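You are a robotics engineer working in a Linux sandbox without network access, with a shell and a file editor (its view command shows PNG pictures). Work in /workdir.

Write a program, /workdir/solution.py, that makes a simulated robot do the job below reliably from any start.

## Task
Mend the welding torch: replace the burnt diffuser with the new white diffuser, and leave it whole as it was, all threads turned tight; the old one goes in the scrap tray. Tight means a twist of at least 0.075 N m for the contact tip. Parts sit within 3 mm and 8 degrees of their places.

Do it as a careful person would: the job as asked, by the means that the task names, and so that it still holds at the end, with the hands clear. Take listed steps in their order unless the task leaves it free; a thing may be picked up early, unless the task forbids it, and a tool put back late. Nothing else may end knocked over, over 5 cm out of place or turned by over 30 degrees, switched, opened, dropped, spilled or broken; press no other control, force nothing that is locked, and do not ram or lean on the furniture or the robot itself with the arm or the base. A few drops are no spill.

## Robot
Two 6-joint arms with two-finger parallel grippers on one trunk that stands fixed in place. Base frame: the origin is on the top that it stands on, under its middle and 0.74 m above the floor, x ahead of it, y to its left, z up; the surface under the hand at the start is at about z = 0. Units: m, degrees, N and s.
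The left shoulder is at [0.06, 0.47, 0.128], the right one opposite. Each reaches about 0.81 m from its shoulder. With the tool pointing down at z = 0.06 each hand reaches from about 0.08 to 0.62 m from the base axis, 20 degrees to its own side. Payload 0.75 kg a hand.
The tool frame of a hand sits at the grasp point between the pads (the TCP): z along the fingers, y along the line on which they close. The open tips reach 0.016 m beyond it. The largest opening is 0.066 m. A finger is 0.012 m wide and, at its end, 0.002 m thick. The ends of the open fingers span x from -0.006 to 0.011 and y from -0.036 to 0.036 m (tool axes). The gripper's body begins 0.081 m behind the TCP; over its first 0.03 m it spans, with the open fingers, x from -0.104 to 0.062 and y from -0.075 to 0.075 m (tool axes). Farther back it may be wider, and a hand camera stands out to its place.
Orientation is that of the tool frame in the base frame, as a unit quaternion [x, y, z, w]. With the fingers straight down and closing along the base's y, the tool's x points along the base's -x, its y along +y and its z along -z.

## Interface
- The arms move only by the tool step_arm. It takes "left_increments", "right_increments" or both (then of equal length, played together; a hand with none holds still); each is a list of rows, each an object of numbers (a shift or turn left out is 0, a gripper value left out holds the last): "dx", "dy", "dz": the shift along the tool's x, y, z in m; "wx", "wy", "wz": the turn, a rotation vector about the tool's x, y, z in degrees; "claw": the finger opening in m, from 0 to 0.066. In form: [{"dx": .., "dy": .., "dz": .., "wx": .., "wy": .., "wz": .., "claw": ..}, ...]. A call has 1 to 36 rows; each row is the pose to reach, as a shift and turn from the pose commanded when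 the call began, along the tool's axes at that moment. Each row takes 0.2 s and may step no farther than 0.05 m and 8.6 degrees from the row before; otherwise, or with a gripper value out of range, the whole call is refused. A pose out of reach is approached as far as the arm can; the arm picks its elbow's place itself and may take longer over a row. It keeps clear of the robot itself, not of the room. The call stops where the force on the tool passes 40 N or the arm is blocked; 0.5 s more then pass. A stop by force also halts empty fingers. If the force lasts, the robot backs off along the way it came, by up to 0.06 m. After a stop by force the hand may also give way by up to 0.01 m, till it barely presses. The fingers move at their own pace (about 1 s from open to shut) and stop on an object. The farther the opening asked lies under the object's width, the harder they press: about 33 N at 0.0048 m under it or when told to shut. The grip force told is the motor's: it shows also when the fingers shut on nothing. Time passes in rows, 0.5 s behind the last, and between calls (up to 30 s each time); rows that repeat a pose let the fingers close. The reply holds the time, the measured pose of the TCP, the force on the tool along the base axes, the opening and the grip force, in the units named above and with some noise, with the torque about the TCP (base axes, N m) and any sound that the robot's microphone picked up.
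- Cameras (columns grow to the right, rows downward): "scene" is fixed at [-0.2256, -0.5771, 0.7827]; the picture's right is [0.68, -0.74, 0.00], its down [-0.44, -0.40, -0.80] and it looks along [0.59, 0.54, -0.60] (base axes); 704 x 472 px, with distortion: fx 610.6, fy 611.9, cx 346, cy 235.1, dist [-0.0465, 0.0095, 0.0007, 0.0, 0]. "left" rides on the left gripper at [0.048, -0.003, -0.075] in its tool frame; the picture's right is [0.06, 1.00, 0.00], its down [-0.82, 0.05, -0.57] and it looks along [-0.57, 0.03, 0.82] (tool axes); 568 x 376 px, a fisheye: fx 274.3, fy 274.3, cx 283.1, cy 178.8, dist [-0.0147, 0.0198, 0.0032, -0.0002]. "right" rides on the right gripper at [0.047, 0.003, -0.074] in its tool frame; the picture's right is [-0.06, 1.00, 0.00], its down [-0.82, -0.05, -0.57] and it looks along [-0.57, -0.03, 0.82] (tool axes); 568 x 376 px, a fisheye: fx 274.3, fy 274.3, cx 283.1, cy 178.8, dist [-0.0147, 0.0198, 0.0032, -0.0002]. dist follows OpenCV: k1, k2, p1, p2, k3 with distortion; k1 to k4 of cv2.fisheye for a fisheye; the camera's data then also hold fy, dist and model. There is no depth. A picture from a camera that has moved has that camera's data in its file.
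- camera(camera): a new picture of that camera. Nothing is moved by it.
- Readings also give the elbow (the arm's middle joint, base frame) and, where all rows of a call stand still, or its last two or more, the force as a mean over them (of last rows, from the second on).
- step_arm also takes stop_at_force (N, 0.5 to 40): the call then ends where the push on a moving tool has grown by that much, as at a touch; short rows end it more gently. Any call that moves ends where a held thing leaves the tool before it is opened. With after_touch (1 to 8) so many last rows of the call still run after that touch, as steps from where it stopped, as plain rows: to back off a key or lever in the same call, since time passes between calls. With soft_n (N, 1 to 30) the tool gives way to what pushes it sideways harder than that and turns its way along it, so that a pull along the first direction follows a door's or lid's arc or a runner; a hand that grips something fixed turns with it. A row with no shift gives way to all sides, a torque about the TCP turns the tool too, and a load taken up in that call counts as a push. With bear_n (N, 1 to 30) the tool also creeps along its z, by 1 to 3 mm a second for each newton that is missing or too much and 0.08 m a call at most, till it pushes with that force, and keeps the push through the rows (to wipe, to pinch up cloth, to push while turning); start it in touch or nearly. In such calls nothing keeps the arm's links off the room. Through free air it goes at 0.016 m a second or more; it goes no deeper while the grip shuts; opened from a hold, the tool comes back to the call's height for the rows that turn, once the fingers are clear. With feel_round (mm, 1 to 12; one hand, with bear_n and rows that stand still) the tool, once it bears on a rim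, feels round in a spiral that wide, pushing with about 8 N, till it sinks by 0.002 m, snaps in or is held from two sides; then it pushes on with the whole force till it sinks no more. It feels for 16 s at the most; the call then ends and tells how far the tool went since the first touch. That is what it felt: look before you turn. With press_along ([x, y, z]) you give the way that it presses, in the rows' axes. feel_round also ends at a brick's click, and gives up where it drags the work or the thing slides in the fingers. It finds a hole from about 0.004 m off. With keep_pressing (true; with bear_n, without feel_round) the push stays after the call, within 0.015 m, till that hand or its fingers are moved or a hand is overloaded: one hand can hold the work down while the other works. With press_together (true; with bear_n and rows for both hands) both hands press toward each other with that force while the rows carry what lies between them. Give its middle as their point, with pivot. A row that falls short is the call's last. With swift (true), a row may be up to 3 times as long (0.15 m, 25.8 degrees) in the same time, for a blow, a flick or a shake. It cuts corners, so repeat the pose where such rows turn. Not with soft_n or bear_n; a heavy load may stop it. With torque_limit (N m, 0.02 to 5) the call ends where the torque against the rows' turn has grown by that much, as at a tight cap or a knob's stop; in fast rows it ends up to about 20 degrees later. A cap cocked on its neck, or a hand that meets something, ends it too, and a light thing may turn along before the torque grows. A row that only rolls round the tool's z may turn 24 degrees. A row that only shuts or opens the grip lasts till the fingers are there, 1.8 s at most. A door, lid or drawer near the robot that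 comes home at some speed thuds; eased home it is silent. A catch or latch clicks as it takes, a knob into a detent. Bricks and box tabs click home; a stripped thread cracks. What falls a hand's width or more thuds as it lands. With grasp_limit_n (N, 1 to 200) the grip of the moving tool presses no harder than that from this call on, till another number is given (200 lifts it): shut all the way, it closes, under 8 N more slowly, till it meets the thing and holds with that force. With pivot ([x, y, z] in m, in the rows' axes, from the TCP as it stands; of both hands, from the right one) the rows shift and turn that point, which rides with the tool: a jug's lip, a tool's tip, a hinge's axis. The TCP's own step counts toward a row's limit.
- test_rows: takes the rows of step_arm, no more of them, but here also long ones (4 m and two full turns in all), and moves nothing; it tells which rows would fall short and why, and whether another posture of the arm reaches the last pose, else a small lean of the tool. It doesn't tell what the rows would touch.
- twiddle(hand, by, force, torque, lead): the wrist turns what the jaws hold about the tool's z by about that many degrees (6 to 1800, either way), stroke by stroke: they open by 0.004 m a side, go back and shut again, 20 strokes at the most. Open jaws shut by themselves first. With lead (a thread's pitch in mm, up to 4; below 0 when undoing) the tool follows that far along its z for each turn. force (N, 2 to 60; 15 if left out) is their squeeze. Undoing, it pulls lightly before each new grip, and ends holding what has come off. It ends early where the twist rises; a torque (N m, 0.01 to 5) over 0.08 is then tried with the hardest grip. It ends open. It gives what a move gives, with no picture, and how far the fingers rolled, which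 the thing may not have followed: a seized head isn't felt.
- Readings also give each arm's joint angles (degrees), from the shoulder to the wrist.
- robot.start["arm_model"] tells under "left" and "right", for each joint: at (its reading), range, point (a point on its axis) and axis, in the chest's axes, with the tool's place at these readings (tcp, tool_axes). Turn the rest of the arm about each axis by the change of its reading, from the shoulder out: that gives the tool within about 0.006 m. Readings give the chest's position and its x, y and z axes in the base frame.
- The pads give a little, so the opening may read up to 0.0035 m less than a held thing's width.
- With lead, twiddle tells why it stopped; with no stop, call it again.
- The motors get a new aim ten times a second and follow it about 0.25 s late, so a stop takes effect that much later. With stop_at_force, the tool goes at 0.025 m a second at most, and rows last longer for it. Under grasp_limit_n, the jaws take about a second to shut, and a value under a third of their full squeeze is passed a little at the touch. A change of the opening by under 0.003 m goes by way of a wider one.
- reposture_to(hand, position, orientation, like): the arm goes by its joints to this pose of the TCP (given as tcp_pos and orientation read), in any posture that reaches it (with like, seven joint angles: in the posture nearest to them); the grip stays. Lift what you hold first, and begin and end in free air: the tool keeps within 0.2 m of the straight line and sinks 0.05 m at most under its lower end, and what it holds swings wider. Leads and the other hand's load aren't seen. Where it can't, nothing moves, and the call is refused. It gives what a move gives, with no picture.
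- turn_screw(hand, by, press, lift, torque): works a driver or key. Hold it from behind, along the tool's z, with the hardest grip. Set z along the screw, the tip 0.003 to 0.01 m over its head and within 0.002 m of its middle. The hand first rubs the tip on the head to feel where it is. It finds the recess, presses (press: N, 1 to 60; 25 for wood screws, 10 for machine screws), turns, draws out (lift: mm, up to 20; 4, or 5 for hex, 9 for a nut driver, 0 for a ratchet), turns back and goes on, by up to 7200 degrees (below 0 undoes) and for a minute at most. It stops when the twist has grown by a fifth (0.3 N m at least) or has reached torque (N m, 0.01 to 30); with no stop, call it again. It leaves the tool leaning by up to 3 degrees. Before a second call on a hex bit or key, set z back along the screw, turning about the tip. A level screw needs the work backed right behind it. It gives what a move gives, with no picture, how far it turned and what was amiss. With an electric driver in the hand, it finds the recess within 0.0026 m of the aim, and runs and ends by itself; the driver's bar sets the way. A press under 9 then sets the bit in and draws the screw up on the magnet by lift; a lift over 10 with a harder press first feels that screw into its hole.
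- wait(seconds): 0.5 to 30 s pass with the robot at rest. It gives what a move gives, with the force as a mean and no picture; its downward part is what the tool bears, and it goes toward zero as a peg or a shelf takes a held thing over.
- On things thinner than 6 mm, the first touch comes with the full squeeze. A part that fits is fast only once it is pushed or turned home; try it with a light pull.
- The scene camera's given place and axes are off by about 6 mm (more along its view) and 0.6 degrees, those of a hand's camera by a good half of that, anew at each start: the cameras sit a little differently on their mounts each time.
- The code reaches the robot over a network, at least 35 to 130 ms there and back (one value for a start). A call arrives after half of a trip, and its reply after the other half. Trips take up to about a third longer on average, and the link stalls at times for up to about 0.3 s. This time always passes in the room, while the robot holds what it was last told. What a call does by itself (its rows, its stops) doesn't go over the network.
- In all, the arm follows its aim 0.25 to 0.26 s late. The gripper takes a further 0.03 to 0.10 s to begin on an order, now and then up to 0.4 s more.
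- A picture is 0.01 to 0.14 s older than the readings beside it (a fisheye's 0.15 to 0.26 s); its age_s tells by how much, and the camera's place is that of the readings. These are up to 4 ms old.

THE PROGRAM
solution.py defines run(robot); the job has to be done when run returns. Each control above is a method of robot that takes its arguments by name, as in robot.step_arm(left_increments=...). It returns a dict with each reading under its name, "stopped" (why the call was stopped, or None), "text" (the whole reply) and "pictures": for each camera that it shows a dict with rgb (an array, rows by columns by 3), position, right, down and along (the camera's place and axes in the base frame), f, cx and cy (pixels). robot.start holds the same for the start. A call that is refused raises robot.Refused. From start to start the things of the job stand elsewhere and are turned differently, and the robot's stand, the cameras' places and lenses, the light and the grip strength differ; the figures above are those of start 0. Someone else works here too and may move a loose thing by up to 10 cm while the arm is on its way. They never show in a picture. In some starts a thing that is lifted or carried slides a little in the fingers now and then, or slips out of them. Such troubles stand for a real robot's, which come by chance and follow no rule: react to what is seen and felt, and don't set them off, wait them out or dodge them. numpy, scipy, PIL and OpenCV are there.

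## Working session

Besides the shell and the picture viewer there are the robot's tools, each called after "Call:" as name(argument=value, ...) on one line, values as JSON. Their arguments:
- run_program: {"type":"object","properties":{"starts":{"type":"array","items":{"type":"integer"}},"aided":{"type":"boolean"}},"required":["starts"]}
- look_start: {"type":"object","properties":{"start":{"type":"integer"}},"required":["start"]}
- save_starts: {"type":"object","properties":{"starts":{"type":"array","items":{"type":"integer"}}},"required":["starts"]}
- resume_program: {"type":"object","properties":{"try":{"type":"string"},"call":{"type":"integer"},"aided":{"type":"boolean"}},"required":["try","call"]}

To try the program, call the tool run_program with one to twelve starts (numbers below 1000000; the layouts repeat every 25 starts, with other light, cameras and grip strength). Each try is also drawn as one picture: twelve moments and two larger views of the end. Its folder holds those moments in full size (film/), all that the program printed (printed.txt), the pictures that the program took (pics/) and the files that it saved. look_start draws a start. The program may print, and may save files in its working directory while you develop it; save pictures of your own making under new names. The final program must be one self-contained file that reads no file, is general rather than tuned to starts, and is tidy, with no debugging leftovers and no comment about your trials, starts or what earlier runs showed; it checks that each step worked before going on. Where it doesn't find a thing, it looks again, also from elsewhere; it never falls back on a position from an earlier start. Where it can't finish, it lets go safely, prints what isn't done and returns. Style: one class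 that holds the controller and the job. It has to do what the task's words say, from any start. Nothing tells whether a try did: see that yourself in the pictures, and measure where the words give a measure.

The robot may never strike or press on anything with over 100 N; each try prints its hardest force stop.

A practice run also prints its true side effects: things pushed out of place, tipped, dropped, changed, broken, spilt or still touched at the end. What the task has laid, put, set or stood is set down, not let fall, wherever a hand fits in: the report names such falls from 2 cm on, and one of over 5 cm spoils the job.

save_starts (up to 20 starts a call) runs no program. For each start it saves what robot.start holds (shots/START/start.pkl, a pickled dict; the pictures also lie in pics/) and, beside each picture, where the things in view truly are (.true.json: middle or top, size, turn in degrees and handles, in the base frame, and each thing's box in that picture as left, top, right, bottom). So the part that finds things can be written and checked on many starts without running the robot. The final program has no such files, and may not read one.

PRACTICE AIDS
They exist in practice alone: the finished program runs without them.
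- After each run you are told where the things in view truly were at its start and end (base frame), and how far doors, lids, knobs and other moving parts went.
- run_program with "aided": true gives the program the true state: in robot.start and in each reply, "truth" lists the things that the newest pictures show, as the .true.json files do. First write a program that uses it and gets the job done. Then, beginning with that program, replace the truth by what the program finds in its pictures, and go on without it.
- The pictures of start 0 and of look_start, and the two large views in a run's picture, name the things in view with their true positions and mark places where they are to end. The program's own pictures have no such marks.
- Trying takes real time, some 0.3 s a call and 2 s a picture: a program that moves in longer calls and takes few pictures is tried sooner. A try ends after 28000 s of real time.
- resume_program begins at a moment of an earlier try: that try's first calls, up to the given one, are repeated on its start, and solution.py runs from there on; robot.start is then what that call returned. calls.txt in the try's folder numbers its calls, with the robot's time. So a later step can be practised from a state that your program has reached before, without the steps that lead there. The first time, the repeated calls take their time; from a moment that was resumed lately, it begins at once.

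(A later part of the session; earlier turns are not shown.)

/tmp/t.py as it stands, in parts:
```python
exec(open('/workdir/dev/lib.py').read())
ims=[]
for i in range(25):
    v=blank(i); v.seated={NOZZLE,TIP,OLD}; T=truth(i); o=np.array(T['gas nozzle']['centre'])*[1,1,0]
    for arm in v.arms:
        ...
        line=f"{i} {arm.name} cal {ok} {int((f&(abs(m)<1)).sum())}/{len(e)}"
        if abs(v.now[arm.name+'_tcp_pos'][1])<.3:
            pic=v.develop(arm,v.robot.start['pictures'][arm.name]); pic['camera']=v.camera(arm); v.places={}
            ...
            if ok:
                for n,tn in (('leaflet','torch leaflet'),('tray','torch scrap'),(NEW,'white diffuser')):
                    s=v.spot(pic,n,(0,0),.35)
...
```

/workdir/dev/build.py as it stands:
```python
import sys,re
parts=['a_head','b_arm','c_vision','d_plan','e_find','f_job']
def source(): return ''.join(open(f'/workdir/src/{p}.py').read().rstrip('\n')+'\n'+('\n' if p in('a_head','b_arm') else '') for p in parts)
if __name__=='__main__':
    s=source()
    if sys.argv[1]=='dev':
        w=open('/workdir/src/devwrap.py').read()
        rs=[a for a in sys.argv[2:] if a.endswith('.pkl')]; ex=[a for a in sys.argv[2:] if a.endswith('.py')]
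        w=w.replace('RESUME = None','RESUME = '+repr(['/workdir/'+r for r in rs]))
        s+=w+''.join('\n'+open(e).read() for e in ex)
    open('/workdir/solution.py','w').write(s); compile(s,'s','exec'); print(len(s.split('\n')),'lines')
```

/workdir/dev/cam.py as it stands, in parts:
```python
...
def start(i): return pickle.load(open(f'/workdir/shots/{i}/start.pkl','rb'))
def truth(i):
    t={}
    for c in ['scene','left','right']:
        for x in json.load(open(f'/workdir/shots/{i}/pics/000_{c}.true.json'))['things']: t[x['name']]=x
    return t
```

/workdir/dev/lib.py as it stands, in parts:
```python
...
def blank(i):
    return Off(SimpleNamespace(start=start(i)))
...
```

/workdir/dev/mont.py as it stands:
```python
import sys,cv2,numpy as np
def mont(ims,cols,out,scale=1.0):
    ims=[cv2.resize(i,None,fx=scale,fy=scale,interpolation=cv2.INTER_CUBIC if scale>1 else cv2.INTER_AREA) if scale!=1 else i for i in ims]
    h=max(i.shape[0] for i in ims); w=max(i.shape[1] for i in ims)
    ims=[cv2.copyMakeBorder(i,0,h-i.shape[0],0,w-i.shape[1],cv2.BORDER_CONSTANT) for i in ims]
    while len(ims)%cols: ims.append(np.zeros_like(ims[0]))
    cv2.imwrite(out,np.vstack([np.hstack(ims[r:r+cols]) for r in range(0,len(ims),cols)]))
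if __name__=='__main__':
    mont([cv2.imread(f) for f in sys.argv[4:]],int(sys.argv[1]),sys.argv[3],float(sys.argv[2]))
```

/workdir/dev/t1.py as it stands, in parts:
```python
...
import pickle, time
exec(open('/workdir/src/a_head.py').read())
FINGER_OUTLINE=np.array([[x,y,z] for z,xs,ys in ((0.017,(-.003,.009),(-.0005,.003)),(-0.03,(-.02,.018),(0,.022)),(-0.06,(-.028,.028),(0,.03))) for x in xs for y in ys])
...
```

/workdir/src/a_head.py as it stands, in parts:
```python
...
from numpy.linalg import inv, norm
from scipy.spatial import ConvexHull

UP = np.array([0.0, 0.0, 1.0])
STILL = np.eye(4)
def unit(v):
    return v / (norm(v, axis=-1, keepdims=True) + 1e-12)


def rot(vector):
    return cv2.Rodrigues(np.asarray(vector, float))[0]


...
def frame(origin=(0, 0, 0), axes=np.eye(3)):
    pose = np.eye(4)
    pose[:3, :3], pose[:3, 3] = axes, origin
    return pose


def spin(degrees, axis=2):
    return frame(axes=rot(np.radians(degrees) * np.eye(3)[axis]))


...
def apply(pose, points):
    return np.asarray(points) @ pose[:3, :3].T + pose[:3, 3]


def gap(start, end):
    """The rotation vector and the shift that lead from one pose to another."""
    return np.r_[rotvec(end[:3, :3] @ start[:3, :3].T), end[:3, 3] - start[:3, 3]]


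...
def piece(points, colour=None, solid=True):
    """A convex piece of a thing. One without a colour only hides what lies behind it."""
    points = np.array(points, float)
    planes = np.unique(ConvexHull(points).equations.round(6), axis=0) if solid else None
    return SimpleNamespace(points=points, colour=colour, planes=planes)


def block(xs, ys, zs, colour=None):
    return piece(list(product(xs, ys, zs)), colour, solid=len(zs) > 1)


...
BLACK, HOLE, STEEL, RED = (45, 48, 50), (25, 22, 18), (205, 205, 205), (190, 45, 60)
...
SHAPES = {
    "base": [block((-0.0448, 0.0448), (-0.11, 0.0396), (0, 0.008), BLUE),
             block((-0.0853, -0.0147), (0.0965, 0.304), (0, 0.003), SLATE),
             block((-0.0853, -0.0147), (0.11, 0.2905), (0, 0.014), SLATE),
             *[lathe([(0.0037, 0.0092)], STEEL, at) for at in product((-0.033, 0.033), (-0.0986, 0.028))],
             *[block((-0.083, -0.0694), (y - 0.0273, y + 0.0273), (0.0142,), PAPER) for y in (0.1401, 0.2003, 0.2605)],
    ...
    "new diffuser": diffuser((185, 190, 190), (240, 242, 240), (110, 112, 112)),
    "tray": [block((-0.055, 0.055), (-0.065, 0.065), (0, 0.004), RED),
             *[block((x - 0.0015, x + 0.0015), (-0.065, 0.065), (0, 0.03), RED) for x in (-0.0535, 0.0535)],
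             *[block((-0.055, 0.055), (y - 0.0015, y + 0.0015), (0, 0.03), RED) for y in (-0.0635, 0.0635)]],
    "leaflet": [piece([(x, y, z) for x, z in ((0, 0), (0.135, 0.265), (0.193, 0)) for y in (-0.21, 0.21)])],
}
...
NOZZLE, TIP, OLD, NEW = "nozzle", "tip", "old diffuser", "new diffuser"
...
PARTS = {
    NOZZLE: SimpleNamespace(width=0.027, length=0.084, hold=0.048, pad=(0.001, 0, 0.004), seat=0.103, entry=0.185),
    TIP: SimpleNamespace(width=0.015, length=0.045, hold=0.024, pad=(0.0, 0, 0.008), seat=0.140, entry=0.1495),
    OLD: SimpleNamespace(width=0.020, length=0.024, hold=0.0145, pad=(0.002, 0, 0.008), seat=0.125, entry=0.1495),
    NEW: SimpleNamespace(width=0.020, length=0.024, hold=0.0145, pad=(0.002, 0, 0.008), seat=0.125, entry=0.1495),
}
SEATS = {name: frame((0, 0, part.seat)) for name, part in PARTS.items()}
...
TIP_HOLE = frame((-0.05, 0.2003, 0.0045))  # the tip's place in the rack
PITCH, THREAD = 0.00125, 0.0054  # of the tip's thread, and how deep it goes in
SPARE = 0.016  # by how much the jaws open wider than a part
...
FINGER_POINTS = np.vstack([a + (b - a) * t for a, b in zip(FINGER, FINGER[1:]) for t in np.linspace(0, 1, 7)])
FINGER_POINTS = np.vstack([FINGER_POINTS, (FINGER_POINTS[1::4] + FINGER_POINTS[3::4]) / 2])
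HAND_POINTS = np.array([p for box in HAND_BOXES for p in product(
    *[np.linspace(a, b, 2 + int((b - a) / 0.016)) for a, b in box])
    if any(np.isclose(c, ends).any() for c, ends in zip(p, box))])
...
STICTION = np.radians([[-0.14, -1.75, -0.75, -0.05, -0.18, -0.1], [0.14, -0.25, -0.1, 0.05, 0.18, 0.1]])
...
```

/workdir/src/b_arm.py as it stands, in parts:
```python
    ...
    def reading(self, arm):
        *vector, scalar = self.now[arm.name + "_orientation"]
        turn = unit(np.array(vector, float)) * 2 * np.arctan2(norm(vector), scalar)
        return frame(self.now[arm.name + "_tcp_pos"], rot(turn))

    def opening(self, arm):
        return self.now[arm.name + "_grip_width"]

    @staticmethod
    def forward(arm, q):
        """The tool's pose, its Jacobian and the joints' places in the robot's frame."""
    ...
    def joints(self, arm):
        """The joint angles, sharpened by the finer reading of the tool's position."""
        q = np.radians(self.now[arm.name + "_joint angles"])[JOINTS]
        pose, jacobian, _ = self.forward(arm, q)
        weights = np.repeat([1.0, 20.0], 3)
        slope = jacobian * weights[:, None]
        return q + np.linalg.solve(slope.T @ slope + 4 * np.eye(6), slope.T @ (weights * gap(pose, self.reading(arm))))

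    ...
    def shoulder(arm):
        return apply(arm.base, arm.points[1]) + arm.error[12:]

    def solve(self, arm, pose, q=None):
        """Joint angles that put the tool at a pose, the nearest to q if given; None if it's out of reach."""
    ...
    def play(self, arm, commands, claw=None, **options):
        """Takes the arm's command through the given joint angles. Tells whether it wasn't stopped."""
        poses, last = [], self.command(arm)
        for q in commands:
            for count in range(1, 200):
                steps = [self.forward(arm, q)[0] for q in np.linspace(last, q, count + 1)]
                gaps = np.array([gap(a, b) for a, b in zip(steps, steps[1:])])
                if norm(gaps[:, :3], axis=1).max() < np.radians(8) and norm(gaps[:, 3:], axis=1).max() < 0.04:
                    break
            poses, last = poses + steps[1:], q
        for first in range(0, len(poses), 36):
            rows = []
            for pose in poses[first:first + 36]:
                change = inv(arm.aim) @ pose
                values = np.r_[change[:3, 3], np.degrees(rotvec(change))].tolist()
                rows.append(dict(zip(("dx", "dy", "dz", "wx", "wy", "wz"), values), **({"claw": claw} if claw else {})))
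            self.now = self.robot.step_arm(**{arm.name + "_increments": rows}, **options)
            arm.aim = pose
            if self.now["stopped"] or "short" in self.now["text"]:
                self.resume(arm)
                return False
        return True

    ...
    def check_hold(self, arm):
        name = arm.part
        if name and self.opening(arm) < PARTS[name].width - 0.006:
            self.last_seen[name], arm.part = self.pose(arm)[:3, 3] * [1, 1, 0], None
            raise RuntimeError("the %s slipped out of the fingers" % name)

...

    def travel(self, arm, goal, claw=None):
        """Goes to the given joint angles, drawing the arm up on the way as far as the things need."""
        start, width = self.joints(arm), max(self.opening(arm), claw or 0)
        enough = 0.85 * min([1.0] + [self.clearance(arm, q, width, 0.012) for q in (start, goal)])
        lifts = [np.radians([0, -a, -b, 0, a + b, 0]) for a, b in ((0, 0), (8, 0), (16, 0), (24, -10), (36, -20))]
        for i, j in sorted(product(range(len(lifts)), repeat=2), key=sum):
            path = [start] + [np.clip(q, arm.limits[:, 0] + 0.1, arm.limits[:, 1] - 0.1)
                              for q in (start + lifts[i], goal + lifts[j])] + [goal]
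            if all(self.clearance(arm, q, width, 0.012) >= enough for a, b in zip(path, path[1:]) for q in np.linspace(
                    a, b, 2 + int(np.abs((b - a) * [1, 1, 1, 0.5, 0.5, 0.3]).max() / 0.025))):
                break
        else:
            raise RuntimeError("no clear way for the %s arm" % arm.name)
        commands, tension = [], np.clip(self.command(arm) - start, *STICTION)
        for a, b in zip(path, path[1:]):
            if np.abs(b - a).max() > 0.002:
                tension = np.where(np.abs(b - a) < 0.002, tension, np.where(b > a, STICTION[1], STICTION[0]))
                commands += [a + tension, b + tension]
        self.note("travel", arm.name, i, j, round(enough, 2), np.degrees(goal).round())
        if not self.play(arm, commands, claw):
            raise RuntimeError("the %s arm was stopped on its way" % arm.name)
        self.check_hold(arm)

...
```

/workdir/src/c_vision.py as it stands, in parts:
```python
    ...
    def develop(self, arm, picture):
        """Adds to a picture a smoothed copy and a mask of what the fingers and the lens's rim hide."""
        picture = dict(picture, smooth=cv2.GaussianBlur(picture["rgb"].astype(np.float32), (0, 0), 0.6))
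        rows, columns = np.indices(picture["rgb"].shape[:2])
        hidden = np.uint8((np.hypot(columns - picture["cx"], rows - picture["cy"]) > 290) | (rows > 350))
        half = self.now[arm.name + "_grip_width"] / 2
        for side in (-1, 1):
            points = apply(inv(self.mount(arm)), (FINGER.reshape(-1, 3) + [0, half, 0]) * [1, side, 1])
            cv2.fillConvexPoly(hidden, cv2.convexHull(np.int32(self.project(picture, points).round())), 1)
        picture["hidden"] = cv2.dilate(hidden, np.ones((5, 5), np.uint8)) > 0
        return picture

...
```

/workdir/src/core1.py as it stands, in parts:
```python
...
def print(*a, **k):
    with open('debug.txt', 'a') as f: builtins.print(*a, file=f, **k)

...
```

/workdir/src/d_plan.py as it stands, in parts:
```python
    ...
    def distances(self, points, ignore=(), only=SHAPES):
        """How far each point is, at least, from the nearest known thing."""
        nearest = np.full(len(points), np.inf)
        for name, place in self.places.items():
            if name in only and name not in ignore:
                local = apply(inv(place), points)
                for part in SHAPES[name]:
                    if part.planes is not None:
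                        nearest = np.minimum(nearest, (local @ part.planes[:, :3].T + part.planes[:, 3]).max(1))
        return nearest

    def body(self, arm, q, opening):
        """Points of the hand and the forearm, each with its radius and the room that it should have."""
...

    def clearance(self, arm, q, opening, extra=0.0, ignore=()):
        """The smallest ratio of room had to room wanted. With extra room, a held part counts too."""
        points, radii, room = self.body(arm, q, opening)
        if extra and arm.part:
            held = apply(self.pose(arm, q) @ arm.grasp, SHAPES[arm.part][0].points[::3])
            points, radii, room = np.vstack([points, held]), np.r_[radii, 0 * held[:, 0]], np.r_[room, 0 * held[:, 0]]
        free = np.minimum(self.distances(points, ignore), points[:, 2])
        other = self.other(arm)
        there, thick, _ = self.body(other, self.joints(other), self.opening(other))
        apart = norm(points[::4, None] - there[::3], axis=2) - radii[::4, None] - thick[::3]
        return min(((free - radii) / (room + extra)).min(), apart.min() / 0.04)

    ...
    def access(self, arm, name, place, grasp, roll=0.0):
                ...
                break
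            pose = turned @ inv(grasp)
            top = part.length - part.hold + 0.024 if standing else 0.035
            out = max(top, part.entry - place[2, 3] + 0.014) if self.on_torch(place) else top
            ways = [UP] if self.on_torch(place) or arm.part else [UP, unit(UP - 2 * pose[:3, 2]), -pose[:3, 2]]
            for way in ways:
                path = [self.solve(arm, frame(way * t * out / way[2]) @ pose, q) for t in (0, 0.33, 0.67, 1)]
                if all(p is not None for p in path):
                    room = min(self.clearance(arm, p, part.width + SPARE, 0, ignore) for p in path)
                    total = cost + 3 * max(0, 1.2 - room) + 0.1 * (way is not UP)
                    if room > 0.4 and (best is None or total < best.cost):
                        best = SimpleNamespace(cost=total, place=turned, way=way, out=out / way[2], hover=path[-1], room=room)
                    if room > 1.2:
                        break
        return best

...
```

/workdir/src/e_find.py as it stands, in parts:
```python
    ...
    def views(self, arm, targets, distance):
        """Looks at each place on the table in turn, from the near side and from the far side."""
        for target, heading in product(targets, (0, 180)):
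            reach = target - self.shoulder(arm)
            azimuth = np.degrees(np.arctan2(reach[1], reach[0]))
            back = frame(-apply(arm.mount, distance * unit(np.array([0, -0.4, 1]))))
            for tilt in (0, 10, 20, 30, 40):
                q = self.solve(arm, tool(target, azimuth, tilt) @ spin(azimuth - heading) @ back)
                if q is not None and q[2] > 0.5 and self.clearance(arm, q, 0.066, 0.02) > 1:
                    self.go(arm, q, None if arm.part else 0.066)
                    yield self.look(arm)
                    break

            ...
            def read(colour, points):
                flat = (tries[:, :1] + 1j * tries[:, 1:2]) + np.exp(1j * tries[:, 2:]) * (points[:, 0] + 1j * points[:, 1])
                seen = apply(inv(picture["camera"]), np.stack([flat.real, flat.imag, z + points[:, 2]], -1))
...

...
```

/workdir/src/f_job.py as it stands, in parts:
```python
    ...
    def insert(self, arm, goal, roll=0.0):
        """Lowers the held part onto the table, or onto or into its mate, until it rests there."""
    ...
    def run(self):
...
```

View /workdir/v/a.png

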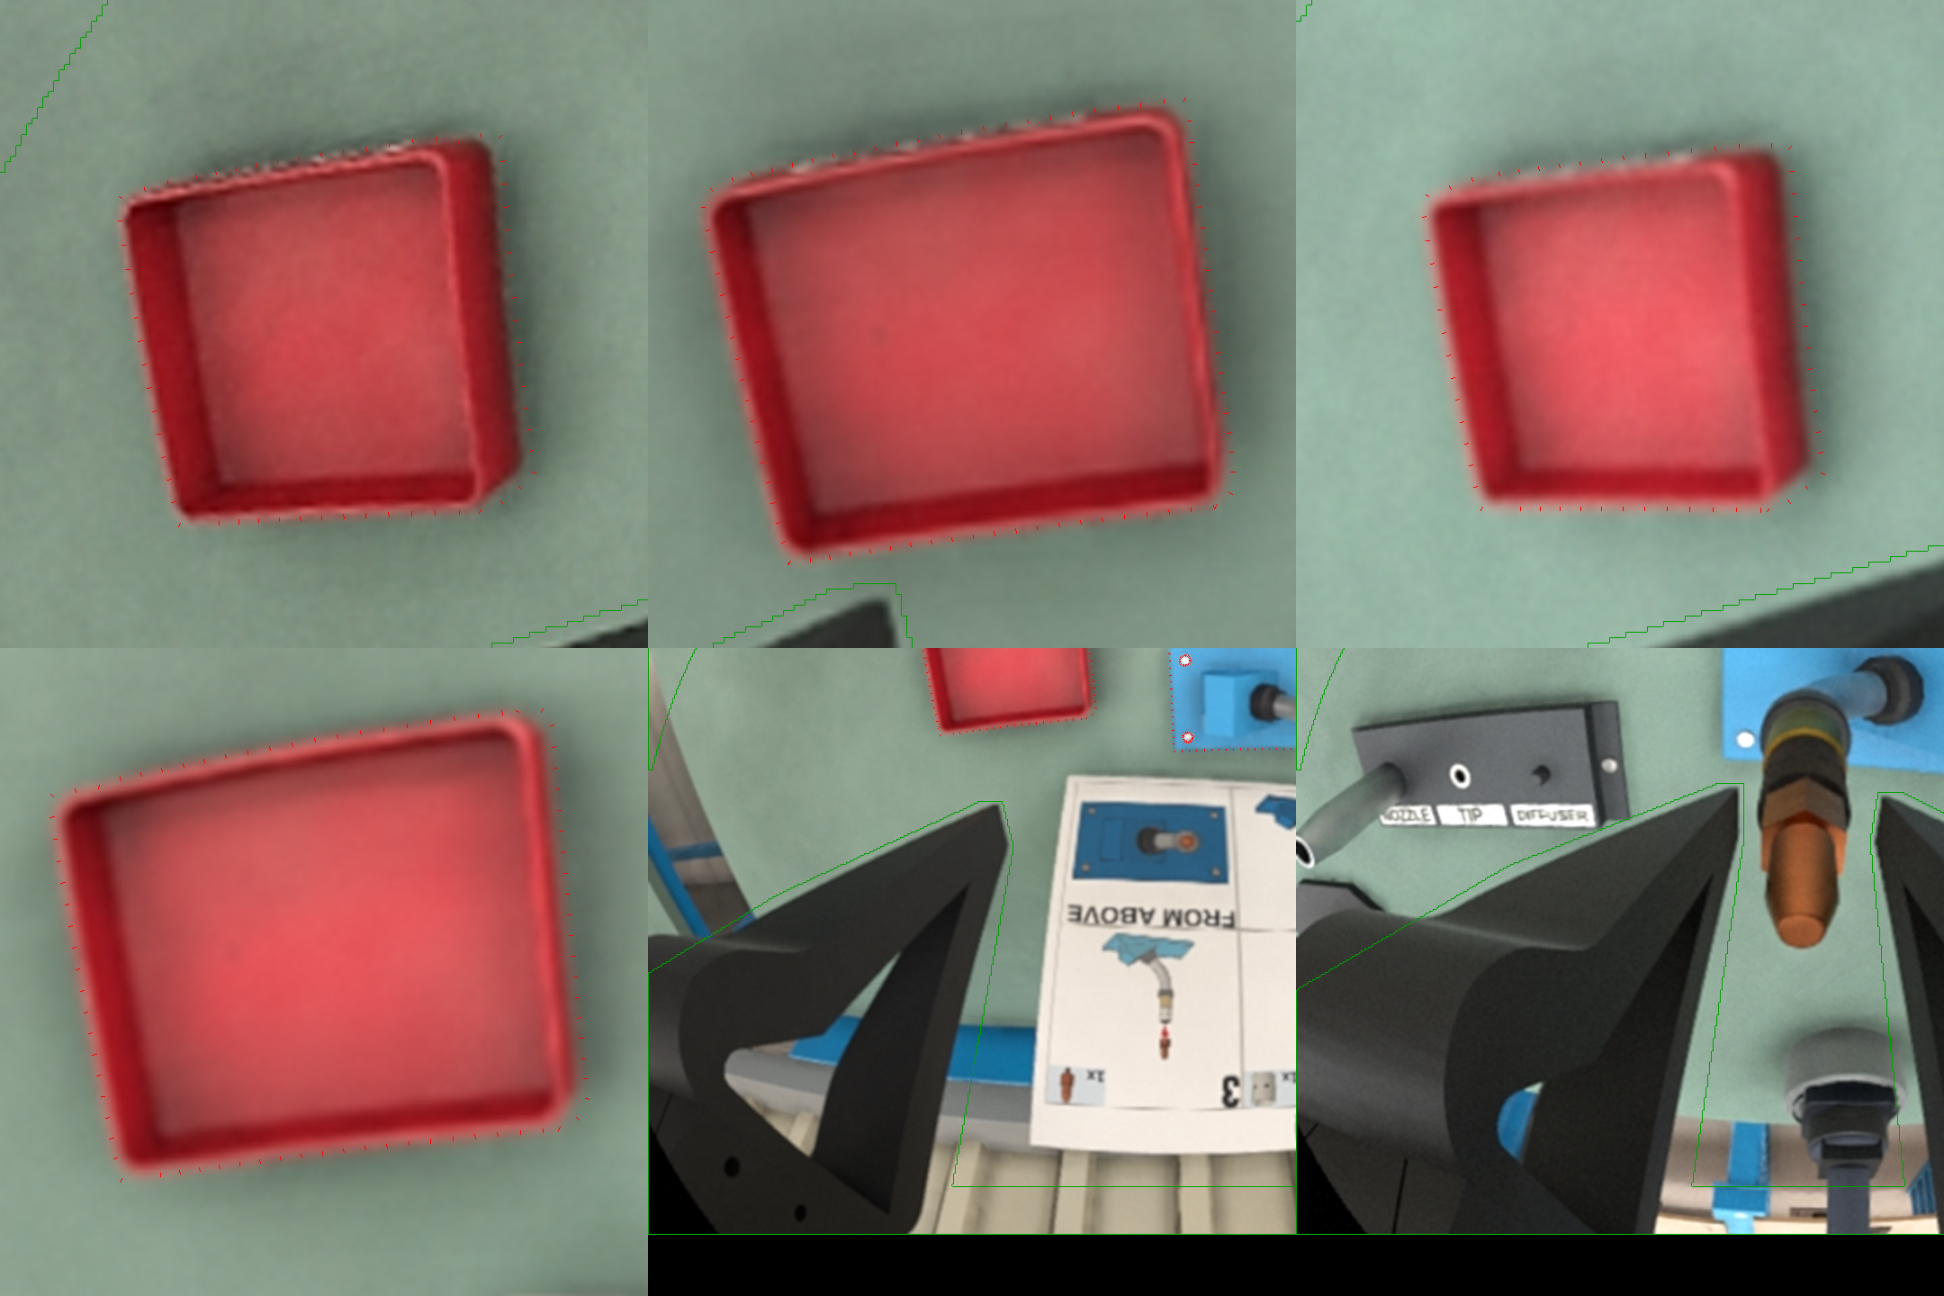

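```bash
cd /workdir; python3 - <<'E'
p='src/a_head.py'; s=open(p).read()
a=s.index('    "tray": ['); b=s.index('    "leaflet"')
s=s[:a]+'''    "tray": [block((-0.0515, 0.0515), (-0.0615, 0.0615), (0, 0.004), RED)] + [
        piece([(x * (0.0515 + z / 10), y * (0.0615 + z / 10), z) for x in xs for y in ys for z in (0, 0.03)], RED)
        for wall in ((-1, -0.95), (0.95, 1)) for xs, ys in ((wall, (-1, 1)), ((-1, 1), wall))],
'''+s[b:]
open(p,'w').write(s)
E
timeout 550 python3 /tmp/t.py | cut -d'|' -f3 | tr '\n' ';'
cat > dev/mock.py <<'E'
"""Kinematic mock: no pictures; look/spot/find_fixture use the truth. Tests logic, reach and clearances."""
exec(open('/workdir/dev/lib.py').read())
from scipy.spatial.transform import Rotation
import traceback
class Refused(Exception): pass
class Mock:
    Refused=Refused
    def __init__(s,i):
        s.start=start(i); s.v=v=blank(i); v.quiet=True; T=truth(i); o=np.array(T['gas nozzle']['centre'])*[1,1,0]; s.t=0; s.calls=0; s.pics=0
        rng=np.random.default_rng(i)
        for a in v.arms: a.base=frame(-o); a.error[:6]=np.radians(rng.normal(size=6)*[1,1,1,2,1.5,1.5]); a.q=v.joints(a); a.w=.066; a.u=a.q.copy()
        l=T['torch leaflet']; w=T['white diffuser']; c=np.array(w['centre'])-o
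        v.places={'base':STILL,'torch':STILL,'tray':frame((-.05,-.24,0)),'leaflet':frame(np.array(l['centre'])*[1,1,0]-o)@spin(l['yaw']+90)@frame((-.0965,0,0)),**{n:SEATS[n] for n in (NOZZLE,TIP,OLD)}}
        v.places[NEW]=frame(c-[0,0,.012]) if w['tilt']<45 else frame((c[0],c[1],.01))@spin(95)@spin(90,1)@frame((0,0,-.012))
        s.thread=1550; s.worst=9; s.reply()
    def reply(s,text=''):
        v=s.v; r=dict(v.now,stopped=None,text=text,time_s=s.t); s.calls+=1
        for a in v.arms:
            P=v.forward(a,a.q)[0]; r[a.name+'_tcp_pos']=P[:3,3].tolist(); r[a.name+'_orientation']=Rotation.from_matrix(P[:3,:3]).as_quat().tolist()
            r[a.name+'_joint angles']=np.insert(np.degrees(a.q),2,0).tolist(); r[a.name+'_grip_width']=a.w
        v.now=r; return r
    def ik(s,a,P,q):
        for _ in range(12):
            at,J,_=s.v.forward(a,q); g=gap(at,P)
            if norm(g)<1e-7: break
            q=q+np.linalg.solve(J.T@J+1e-8*np.eye(6),J.T@g)
        assert norm(g)<1e-3 and (q>a.limits[:,0]).all() and (q<a.limits[:,1]).all(),('short',np.degrees(q))
        return q
    def follow(s,a,u):
        v=s.v; q=np.clip(a.q,u-STICTION[1],u-STICTION[0]); a.u=u
        if a.part:
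            P=v.pose(a,q)@a.grasp; on=norm(P[:2,3])<.006 and P[2,3]>.08
            floor=(PARTS[a.part].seat if on else .0045 if norm(P[:2,3]-TIP_HOLE[:2,3])<.003 else .004 if P[1,3]<-.17 and P[1,3]>-.3 and abs(P[0,3]+.05)<.05 else 0)
            if a.part==TIP and on:
                s.thread=min(1550,max(0,s.thread-np.degrees(q[5]-a.q[5]))) if P[2,3]<.147 or s.thread>0 else 0
                floor=.14+(1550-s.thread)/360*PITCH
            if P[2,2]>.9 and P[2,3]<floor or (a.part==TIP and s.thread>0):
                goal=inv(frame(a.error[12:])@a.base)@frame(UP*(floor-P[2,3]))@v.pose(a,q); q=s.ik(a,goal,q+a.error[:6])-a.error[:6]
        a.q=q; s.reply(); s.calls-=1
        pose=v.pose(a); ign=[n for n in PARTS if n in v.places and norm(apply(v.places[n],UP*PARTS[n].hold)-pose[:3,3])<.07]
        c=v.clearance(a,q,a.w,0,ign)
        if c<s.worst: s.worst=c; s.worst_at=(s.calls,a.name,pose[:3,3].round(3))
    def step_arm(s,**kw):
        v=s.v
        for a in v.arms:
            rows=kw.get(a.name+'_increments')
            if not rows: continue
            assert len(rows)<=36; P0=v.forward(a,a.u)[0]; last=P0
            for r in rows:
                P=P0@frame([r.get(k,0) for k in('dx','dy','dz')],rot(np.radians([r.get(k,0) for k in('wx','wy','wz')]))); g=gap(last,P); last=P
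                if norm(g[3:])>.05 or np.degrees(norm(g[:3]))>(24 if set(r)<={'wz','claw'} else 8.6): raise Refused(str(g))
                s.follow(a,s.ik(a,P,a.u)); s.t+=.2
                if 'claw' in r: s.claw(a,r['claw'])
        s.t+=.6; return s.reply()
    def claw(s,a,w):
        v=s.v; T=v.pose(a)
        if a.part and w>PARTS[a.part].width:
            v.places[a.part]=T@a.grasp; a.part=None
        if w<.01 and not a.part:
            for n in (NOZZLE,TIP,OLD,NEW):
                if n in v.places and norm(apply(v.places[n],UP*PARTS[n].length/2)-apply(T,PARTS[n].pad))<.012:
                    a.part,a.grasp=n,inv(T)@v.places.pop(n); break
        a.w=max(w,PARTS[a.part].width-.001 if a.part else 0)
    def reposture_to(s,hand,position,orientation,like):
        a=s.v.arms[hand=='right']; s.follow(a,s.ik(a,frame(position,Rotation.from_quat(orientation).as_matrix()),a.q)); s.t+=1; return s.reply()
    def wait(s,seconds): s.t+=seconds; return s.reply()
class Sim(Off):
    keep=('carry','MARK','trouble')
    def note(self,*w):
        if not self.quiet or w[0] in self.keep: self.lines.append(' '.join(map(str,w))); 
        if not self.quiet: print(self.robot.calls,*w)
    def calibrate(self,arm,pic): return True
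    def develop(self,arm,pic): return {}
    def look(self,arm):
        self.robot.pics+=1; self.check_hold(arm); t=self.robot.v.arms[arm.name=='right']
        if arm.part: arm.grasp=t.grasp.copy()
        return dict(sure=True)
    def find_fixture(self,arm,pic):
        t=self.robot.v.arms[arm.name=='right']; arm.base,arm.error=t.base,t.error.copy()
        self.places.update({n:self.robot.v.places[n] for n in ('base','torch',*self.seated)}); return True
    def spot(self,pic,name,near,radius):
        P=self.robot.v.places[name]
        if P[2,2]>.9 and name in PARTS: P=frame(P[:3,3])
        self.places[name]=P; self.last_seen[name]=P[:3,3]*[1,1,0]; return True
if __name__=='__main__':
    verbose='-v' in sys.argv
    for i in [int(a) for a in sys.argv[1:] if a!='-v']:
        m=Mock(i); v=Sim(m); v.lines=[]; v.quiet=not verbose; t=time.time(); end='ok'
        try: v.run()
        except SystemExit: end='exit'
        except Exception as e: end=traceback.format_exc()[-900:] if verbose or not isinstance(e,RuntimeError) else repr(e)
        print(i,end,f'sim {m.t:.0f}s calls {m.calls} pics {m.pics} cpu {time.time()-t:.0f} worst {m.worst:.2f}',m.worst_at,'\n    '+'\n    '.join(v.lines if not verbose else []),flush=True)
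E
timeout 500 python3 dev/mock.py -v 20 | cut -c1-170 | awk 'NR<60 || /carry|travel|grip|Error|File|sim/' | head -120
```

```text
 tray [ 0.8 -0.2] [0.8  0.74] ; tray [-0.6 -0. ] [0.9  0.45] ; tray [-0.6  0.5] [0.89 0.5 ] ; tray [-0.  -0.4] [0.88 0.55] ; tray [-1.3  0.1] [0.86 0.38] ; tray [-0.9  0.9] [0.65 0.42] ; tray [-0.6 -0.2] [0.89 0.38] ; tray [-1.4  0.6] [0.88 0.22] ; tray - [0.18 0.1 ] ; tray [0.9 0.9] [0.85 0.63] ; tray - [0.15 0.08] ; tray [1.3 0.4] [0.83 0.67] ; tray [-0.5  1. ] [0.9  0.42] ; tray [ 0.4 -0.2] [0.89 0.49] ; tray - [0.11 0.  ] ;11 right cal True 82/84 fix False 0.09 0.6; tray [-1.  -0.2] [0.89 0.47] ; tray [1.1 0.5] [0.86 0.67] ; tray [0.5 0.1] [0.83 0.63] ;15 left cal True 84/84 fix False 1.00 0.5; tray [-0.1  0.9] [0.89 0.52] ; tray [1.1 0.6] [0.87 0.66] ; tray [-1.2 -0.1] [0.87 0.43] ; tray [-1.   0.9] [0.8  0.44] ; tray - [0.13 0.11] ; tray [0.3 0.3] [0.9  0.54] ; tray - [0.21 0.16] ; tray [-0.8  0.1] [0.86 0.39] ;3 travel left 0 0 0.85 [ -9. -33. 114.  -0.  99.  -9.]
4 travel right 0 0 0.85 [-10. -33. 114.  -0.  99. -10.]
5 travel left 0 0 0.85 [ 63.  19.  43.   0. 118.  63.]
6 travel left 0 0 0.85 [ 61.  17.  55.  -1. 105.  61.]
7 travel left 0 0 0.85 [  53.   27.   38.   -1.  112. -126.]
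8 travel left 0 0 0.85 [ -9. -34. 112.  -1.  99.  -9.]
9 travel right 0 0 0.85 [75. -3. 89. -4. 65. 75.]
10 travel right 0 0 0.85 [71. 18. 65. -3. 79. 70.]
11 carry new diffuser left -15 0.59 [-120.  -20.    0.]
11 travel right 0 0 0.85 [ -9. -32. 115.  -2.  99. -10.]
12 travel left 0 0 0.64 [ 51.  27.  84.  -7.  80. -22.]
13    settle [0. 0. 0.] [ 0. -0.  0.]
14    feed [12.  11.8 21.7  0. ] [0.  0.1] [-0.3, 0.2, -0.5]
15    feed [12.  11.9  9.8  0. ] [ 0.1 -0.1] [-0.3, 0.2, -0.5]
16    feed [9.8 9.8 0.  0. ] [ 0.1 -0.1] [-0.3, 0.2, -0.5]
16    settle [ 0. -0.  0.] [ 0.07 -0.08 -0.01]
17 grip new diffuser 0.019
18    feed [10.   9.9 30.1  0. ] [ 0.1 -0.2] [-0.3, 0.2, -0.5]
19    feed [10.  10.1 20.   0. ] [ 0.1 -0.1] [-0.3, 0.2, -0.5]
20    feed [10. 10. 10.  0.] [-0.  -0.2] [-0.3, 0.2, -0.5]
21    feed [10. 10. -0.  0.] [ 0.1 -0.1] [-0.3, 0.2, -0.5]
20 Traceback (most recent call last):
  File "/workdir/dev/mock.py", line 89, in <module>
    try: v.run()
         ~~~~~^^
  File "<string>", line 1117, in run
  File "<string>", line 1093, in mend
  File "<string>", line 1049, in set_aside
  File "<string>", line 1038, in carry
  File "<string>", line 1027, in put
  File "<string>", line 985, in insert
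  File "<string>", line 432, in go
  File "<string>", line 410, in travel
RuntimeError: no clear way for the left arm
 sim 43s calls 21 pics 6 cpu 11 worst 1.15 (17, 'left', array([0.035, 0.109, 0.032])) 
    
```

```bash
cd /workdir; python3 - <<'E'
p='src/b_arm.py'; s=open(p).read()
a=s.index('    def travel('); b=s.index('        commands, tension = []')
s=s[:a]+'''    def ladder(self, arm, q, width):
        """Joint angles that draw the hand up from q rung by rung, and in toward the shoulder where it must."""
        rungs = [q]
        for _ in range(8):
            pose = self.pose(arm, rungs[-1])
            inward = unit((self.shoulder(arm) - pose[:3, 3]) * [1, 1, 0])
            options = [self.solve(arm, frame(UP * up + inward * back) @ pose, rungs[-1])
                       for up, back in ((0.04, 0), (0.04, 0.025), (0.02, 0.045), (0.04, -0.025))]
            options = [q for q in options if q is not None]
            if options and pose[2, 3] < 0.33:
                rungs.append(max(options, key=lambda q: min(1.3, self.clearance(arm, q, width, 0.012))))
        return rungs

    def travel(self, arm, goal, claw=None):
        """Goes to the given joint angles, drawing the arm up on the way as far as the things need."""
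        def clear(a, b):
            count = 2 + int(np.abs((b - a) * [1, 1, 1, 0.5, 0.5, 0.3]).max() / 0.025)
            return all(self.clearance(arm, q, width, 0.012) >= enough for q in self.random.permutation(np.linspace(a, b, count)))

        start, width = self.joints(arm), max(self.opening(arm), claw or 0)
        enough = 0.85 * min([1.0] + [self.clearance(arm, q, width, 0.012) for q in (start, goal)])
        ups, downs = (self.ladder(arm, q, width) for q in (start, goal))
        for i, j in sorted(product(range(len(ups)), range(len(downs))), key=sum):
            path = ups[:i + 1] + downs[j::-1]
            if clear(ups[i], downs[j]) and all(map(clear, path, path[1:])):
                break
        else:
            raise RuntimeError("no clear way for the %s arm" % arm.name)
'''+s[b:]
s=s.replace('''                commands += [a + tension, b + tension]
''','''                commands += [a + tension] * (not commands) + [b + tension]
''')
open(p,'w').write(s)
E
export OMP_NUM_THREADS=1 OPENBLAS_NUM_THREADS=1; (timeout 560 python3 dev/mock.py 0 1 2 3 4 5 6 7 8 9 10 11 12 > /tmp/m1.txt &  timeout 560 python3 dev/mock.py 13 14 15 16 17 18 19 20 21 22 23 24 > /tmp/m2.txt; wait); cat /tmp/m1.txt /tmp/m2.txt | cut -c1-200
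```

```text
0 RuntimeError('no place was found for the old diffuser') sim 181s calls 141 pics 14 cpu 147 worst 0.43 (18, 'left', array([ 0.046, -0.022,  0.05 ])) 
    carry new diffuser left 33 3.83 [-120.    0.    0.]
    carry nozzle left 0 0.0 [-120.  -90.    0.]
1 Traceback (most recent call last):
  File "/workdir/dev/mock.py", line 89, in <module>
    try: v.run()
         ~~~~~^^
  File "<string>", line 1132, in run
  File "<string>", line 1113, in mend
  File "<string>", line 1074, in unscrew
ZeroDivisionError: integer division or modulo by zero
 sim 76s calls 53 pics 11 cpu 21 worst 2.08 (2, 'right', array([-0.039, -0.161,  0.327])) 
    carry nozzle right 25 0.74 [-120.  -20.    0.]
13 RuntimeError("the tip doesn't come out") sim 259s calls 233 pics 10 cpu 15 worst 2.74 (21, 'right', array([ 0.001, -0.   ,  0.165])) 
    carry nozzle right 0 0.1 [-130.    0.    0.]
14 RuntimeError('no place was found for the old diffuser') sim 152s calls 117 pics 11 cpu 177 worst 2.07 (47, 'right', array([-0.096, -0.032,  0.123])) 
    carry nozzle right -33 1.34 [-130.  -10.    0.]
15 RuntimeError("the tip can't be reached") sim 62s calls 48 pics 9 cpu 11 worst 1.38 (38, 'right', array([0.071, 0.127, 0.053])) 
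    carry nozzle right -40 1.36 [ 70. 130.   0.]
16 RuntimeError("the tip can't be reached") sim 61s calls 47 pics 9 cpu 12 worst 3.00 (21, 'right', array([-0.   , -0.   ,  0.165])) 
    carry nozzle right 15 0.26 [-120.  -30.    0.]
17 RuntimeError('no place was found for the old diffuser') sim 172s calls 139 pics 14 cpu 108 worst 2.02 (15, 'left', array([0.038, 0.139, 0.022])) 
    carry new diffuser left -15 0.41 [-130.    0.    0.]
    carry nozzle left 0 0.03 [-130.  -90.    0.]
18 RuntimeError("the tip doesn't come out") sim 260s calls 232 pics 11 cpu 21 worst 2.76 (21, 'right', array([ 0.001, -0.001,  0.165])) 
    carry nozzle right 0 0.26 [-130.    0.    0.]
19 RuntimeError('no place was found for the old diffuser') sim 176s calls 138 pics 13 cpu 129 worst 1.09 (15, 'left', array([-0.092,  0.17 ,  0.022])) 
    carry new diffuser left -15 0.81 [-140.   10.    0.]
    carry nozzle left 15 0.27 [-140.  -80.    0.]
```

```bash
cd /workdir; python3 - <<'E'
p='src/d_plan.py'; s=open(p).read()
a=s.index('    def clearance('); b=s.index('    @staticmethod\n    def grasp_for')
s=s[:a]+'''    def clearance(self, arm, q, opening, ignore=(), passing=False):
        """The smallest ratio of room had to room wanted. A passing hand wants more, also for what it holds."""
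        points, radii, room = self.body(arm, q, opening)
        if passing and arm.part:
            held = apply(self.pose(arm, q) @ arm.grasp, SHAPES[arm.part][0].points[::3])
            points, radii, room = np.vstack([points, held]), np.r_[radii, 0 * held[:, 0]], np.r_[room, 0 * held[:, 0]]
        ratio = ((np.minimum(self.distances(points, ignore), points[:, 2]) - radii) / (room + 0.012 * passing)).min()
        if passing:
            other = self.other(arm)
            there, thick, _ = self.body(other, self.joints(other), self.opening(other))
            ratio = min(ratio, (cdist(points[::3], there[::3]) - radii[::3, None] - thick[::3]).min() / 0.04)
        return ratio

'''+s[b:]
s=s.replace("part.width + SPARE, 0, ignore)","part.width + SPARE, ignore)")
s=s.replace('''                for part in SHAPES[name]:
                    if part.planes is not None:
                        nearest = np.minimum(nearest, (local @ part.planes[:, :3].T + part.planes[:, 3]).max(1))
''','''                for part in SHAPES[name]:
                    if part.planes is not None:
                        nearest = np.minimum(nearest, (part.planes[:, :3] @ local.T + part.planes[:, 3:]).max(0))
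''')
open(p,'w').write(s)
p='src/b_arm.py'; s=open(p).read()
s=s.replace("self.clearance(arm, q, width, 0.012)","self.clearance(arm, q, width, passing=True)")
open(p,'w').write(s)
p='src/e_find.py'; s=open(p).read()
s=s.replace("self.clearance(arm, q, 0.066, 0.02) > 1","self.clearance(arm, q, 0.066) > 3")
open(p,'w').write(s)
p='src/a_head.py'; s=open(p).read()
s=s.replace("from scipy.spatial import ConvexHull\n","from scipy.spatial import ConvexHull\nfrom scipy.spatial.distance import cdist\n")
open(p,'w').write(s)
p='dev/mock.py'; s=open(p).read()
s=s.replace("v.clearance(a,q,a.w,0,ign)","v.clearance(a,q,a.w,ign)").replace("or s.thread>0 else 0","or s.thread>5 else 0").replace("s.thread>0):","s.thread>5):")
open(p,'w').write(s)
E
export OMP_NUM_THREADS=1 OPENBLAS_NUM_THREADS=1; timeout 300 python3 -m cProfile -s tottime dev/mock.py 0 | head -32 | cut -c1-170; python3 - <<'E'
exec(open('/workdir/dev/lib.py').read())
print(len(HAND_POINTS),len(FINGER_POINTS),{n:[len(p.planes) for p in S if p.planes is not None] for n,S in SHAPES.items()})
E
```

```text
0 RuntimeError('no way to bring the new diffuser') sim 210s calls 165 pics 18 cpu 18 worst 0.43 (18, 'left', array([ 0.046, -0.022,  0.05 ])) 
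    carry new diffuser left 33 3.47 [-120.    0.    0.]
    carry nozzle left 0 0.0 [-120.  -90.    0.]
    carry old diffuser right 33 0.95 [ -50. -240.    4.]
         16543022 function calls (16528366 primitive calls) in 18.095 seconds

   Ordered by: internal time

   ncalls  tottime  percall  cumtime  percall filename:lineno(function)
    55281    2.399    0.000    8.665    0.000 <string>:228(forward)
   382393    2.186    0.000    2.186    0.000 {Rodrigues}
     7016    2.128    0.000    3.678    0.001 <string>:663(distances)
   419089    1.297    0.000    1.352    0.000 <string>:48(apply)
   228552    0.651    0.000    0.651    0.000 {method 'reduce' of 'numpy.ufunc' objects}
   460688    0.620    0.000    0.858    0.000 _twodim_base_impl.py:176(eye)
    55285    0.614    0.000    2.145    0.000 numeric.py:1556(cross)
   334686    0.539    0.000    0.855    0.000 numeric.py:1420(normalize_axis_tuple)
    62536    0.487    0.000    0.734    0.000 _index_tricks_impl.py:344(__getitem__)
     9370    0.447    0.000    6.958    0.001 <string>:270(solve)
   369362    0.390    0.000    1.057    0.000 <string>:33(frame)
   167343    0.381    0.000    1.399    0.000 numeric.py:1482(moveaxis)
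    61189    0.298    0.000    0.662    0.000 _linalg.py:557(inv)
     2090    0.224    0.000    0.224    0.000 {built-in method scipy.spatial._distance_pybind.cdist_euclidean}
     9104    0.200    0.000    2.676    0.000 <string>:674(body)
    18707    0.192    0.000    0.336    0.000 function_base.py:26(linspace)
    83387    0.180    0.000    0.379    0.000 shape_base.py:220(vstack)
   339634    0.180    0.000    1.998    0.000 <string>:25(rot)
    30622    0.168    0.000    0.417    0.000 _linalg.py:382(solve)
  1112005    0.168    0.000    0.168    0.000 {built-in method numpy.asarray}
    68803    0.163    0.000    0.283    0.000 _linalg.py:2623(norm)
     7014    0.160    0.000    7.504    0.001 <string>:684(clearance)
   469800    0.155    0.000    0.155    0.000 {built-in method numpy.zeros}
452 70 {'base': [6, 6, 6, 10, 10], 'torch': [6, 56, 56, 60, 26, 26, 26], 'nozzle': [50], 'tip': [26, 8, 50], 'old diffuser': [26], 'new diffuser': [26], 'tray': [6, 6, 6, 6, 6], 'leaflet': [5]}
```

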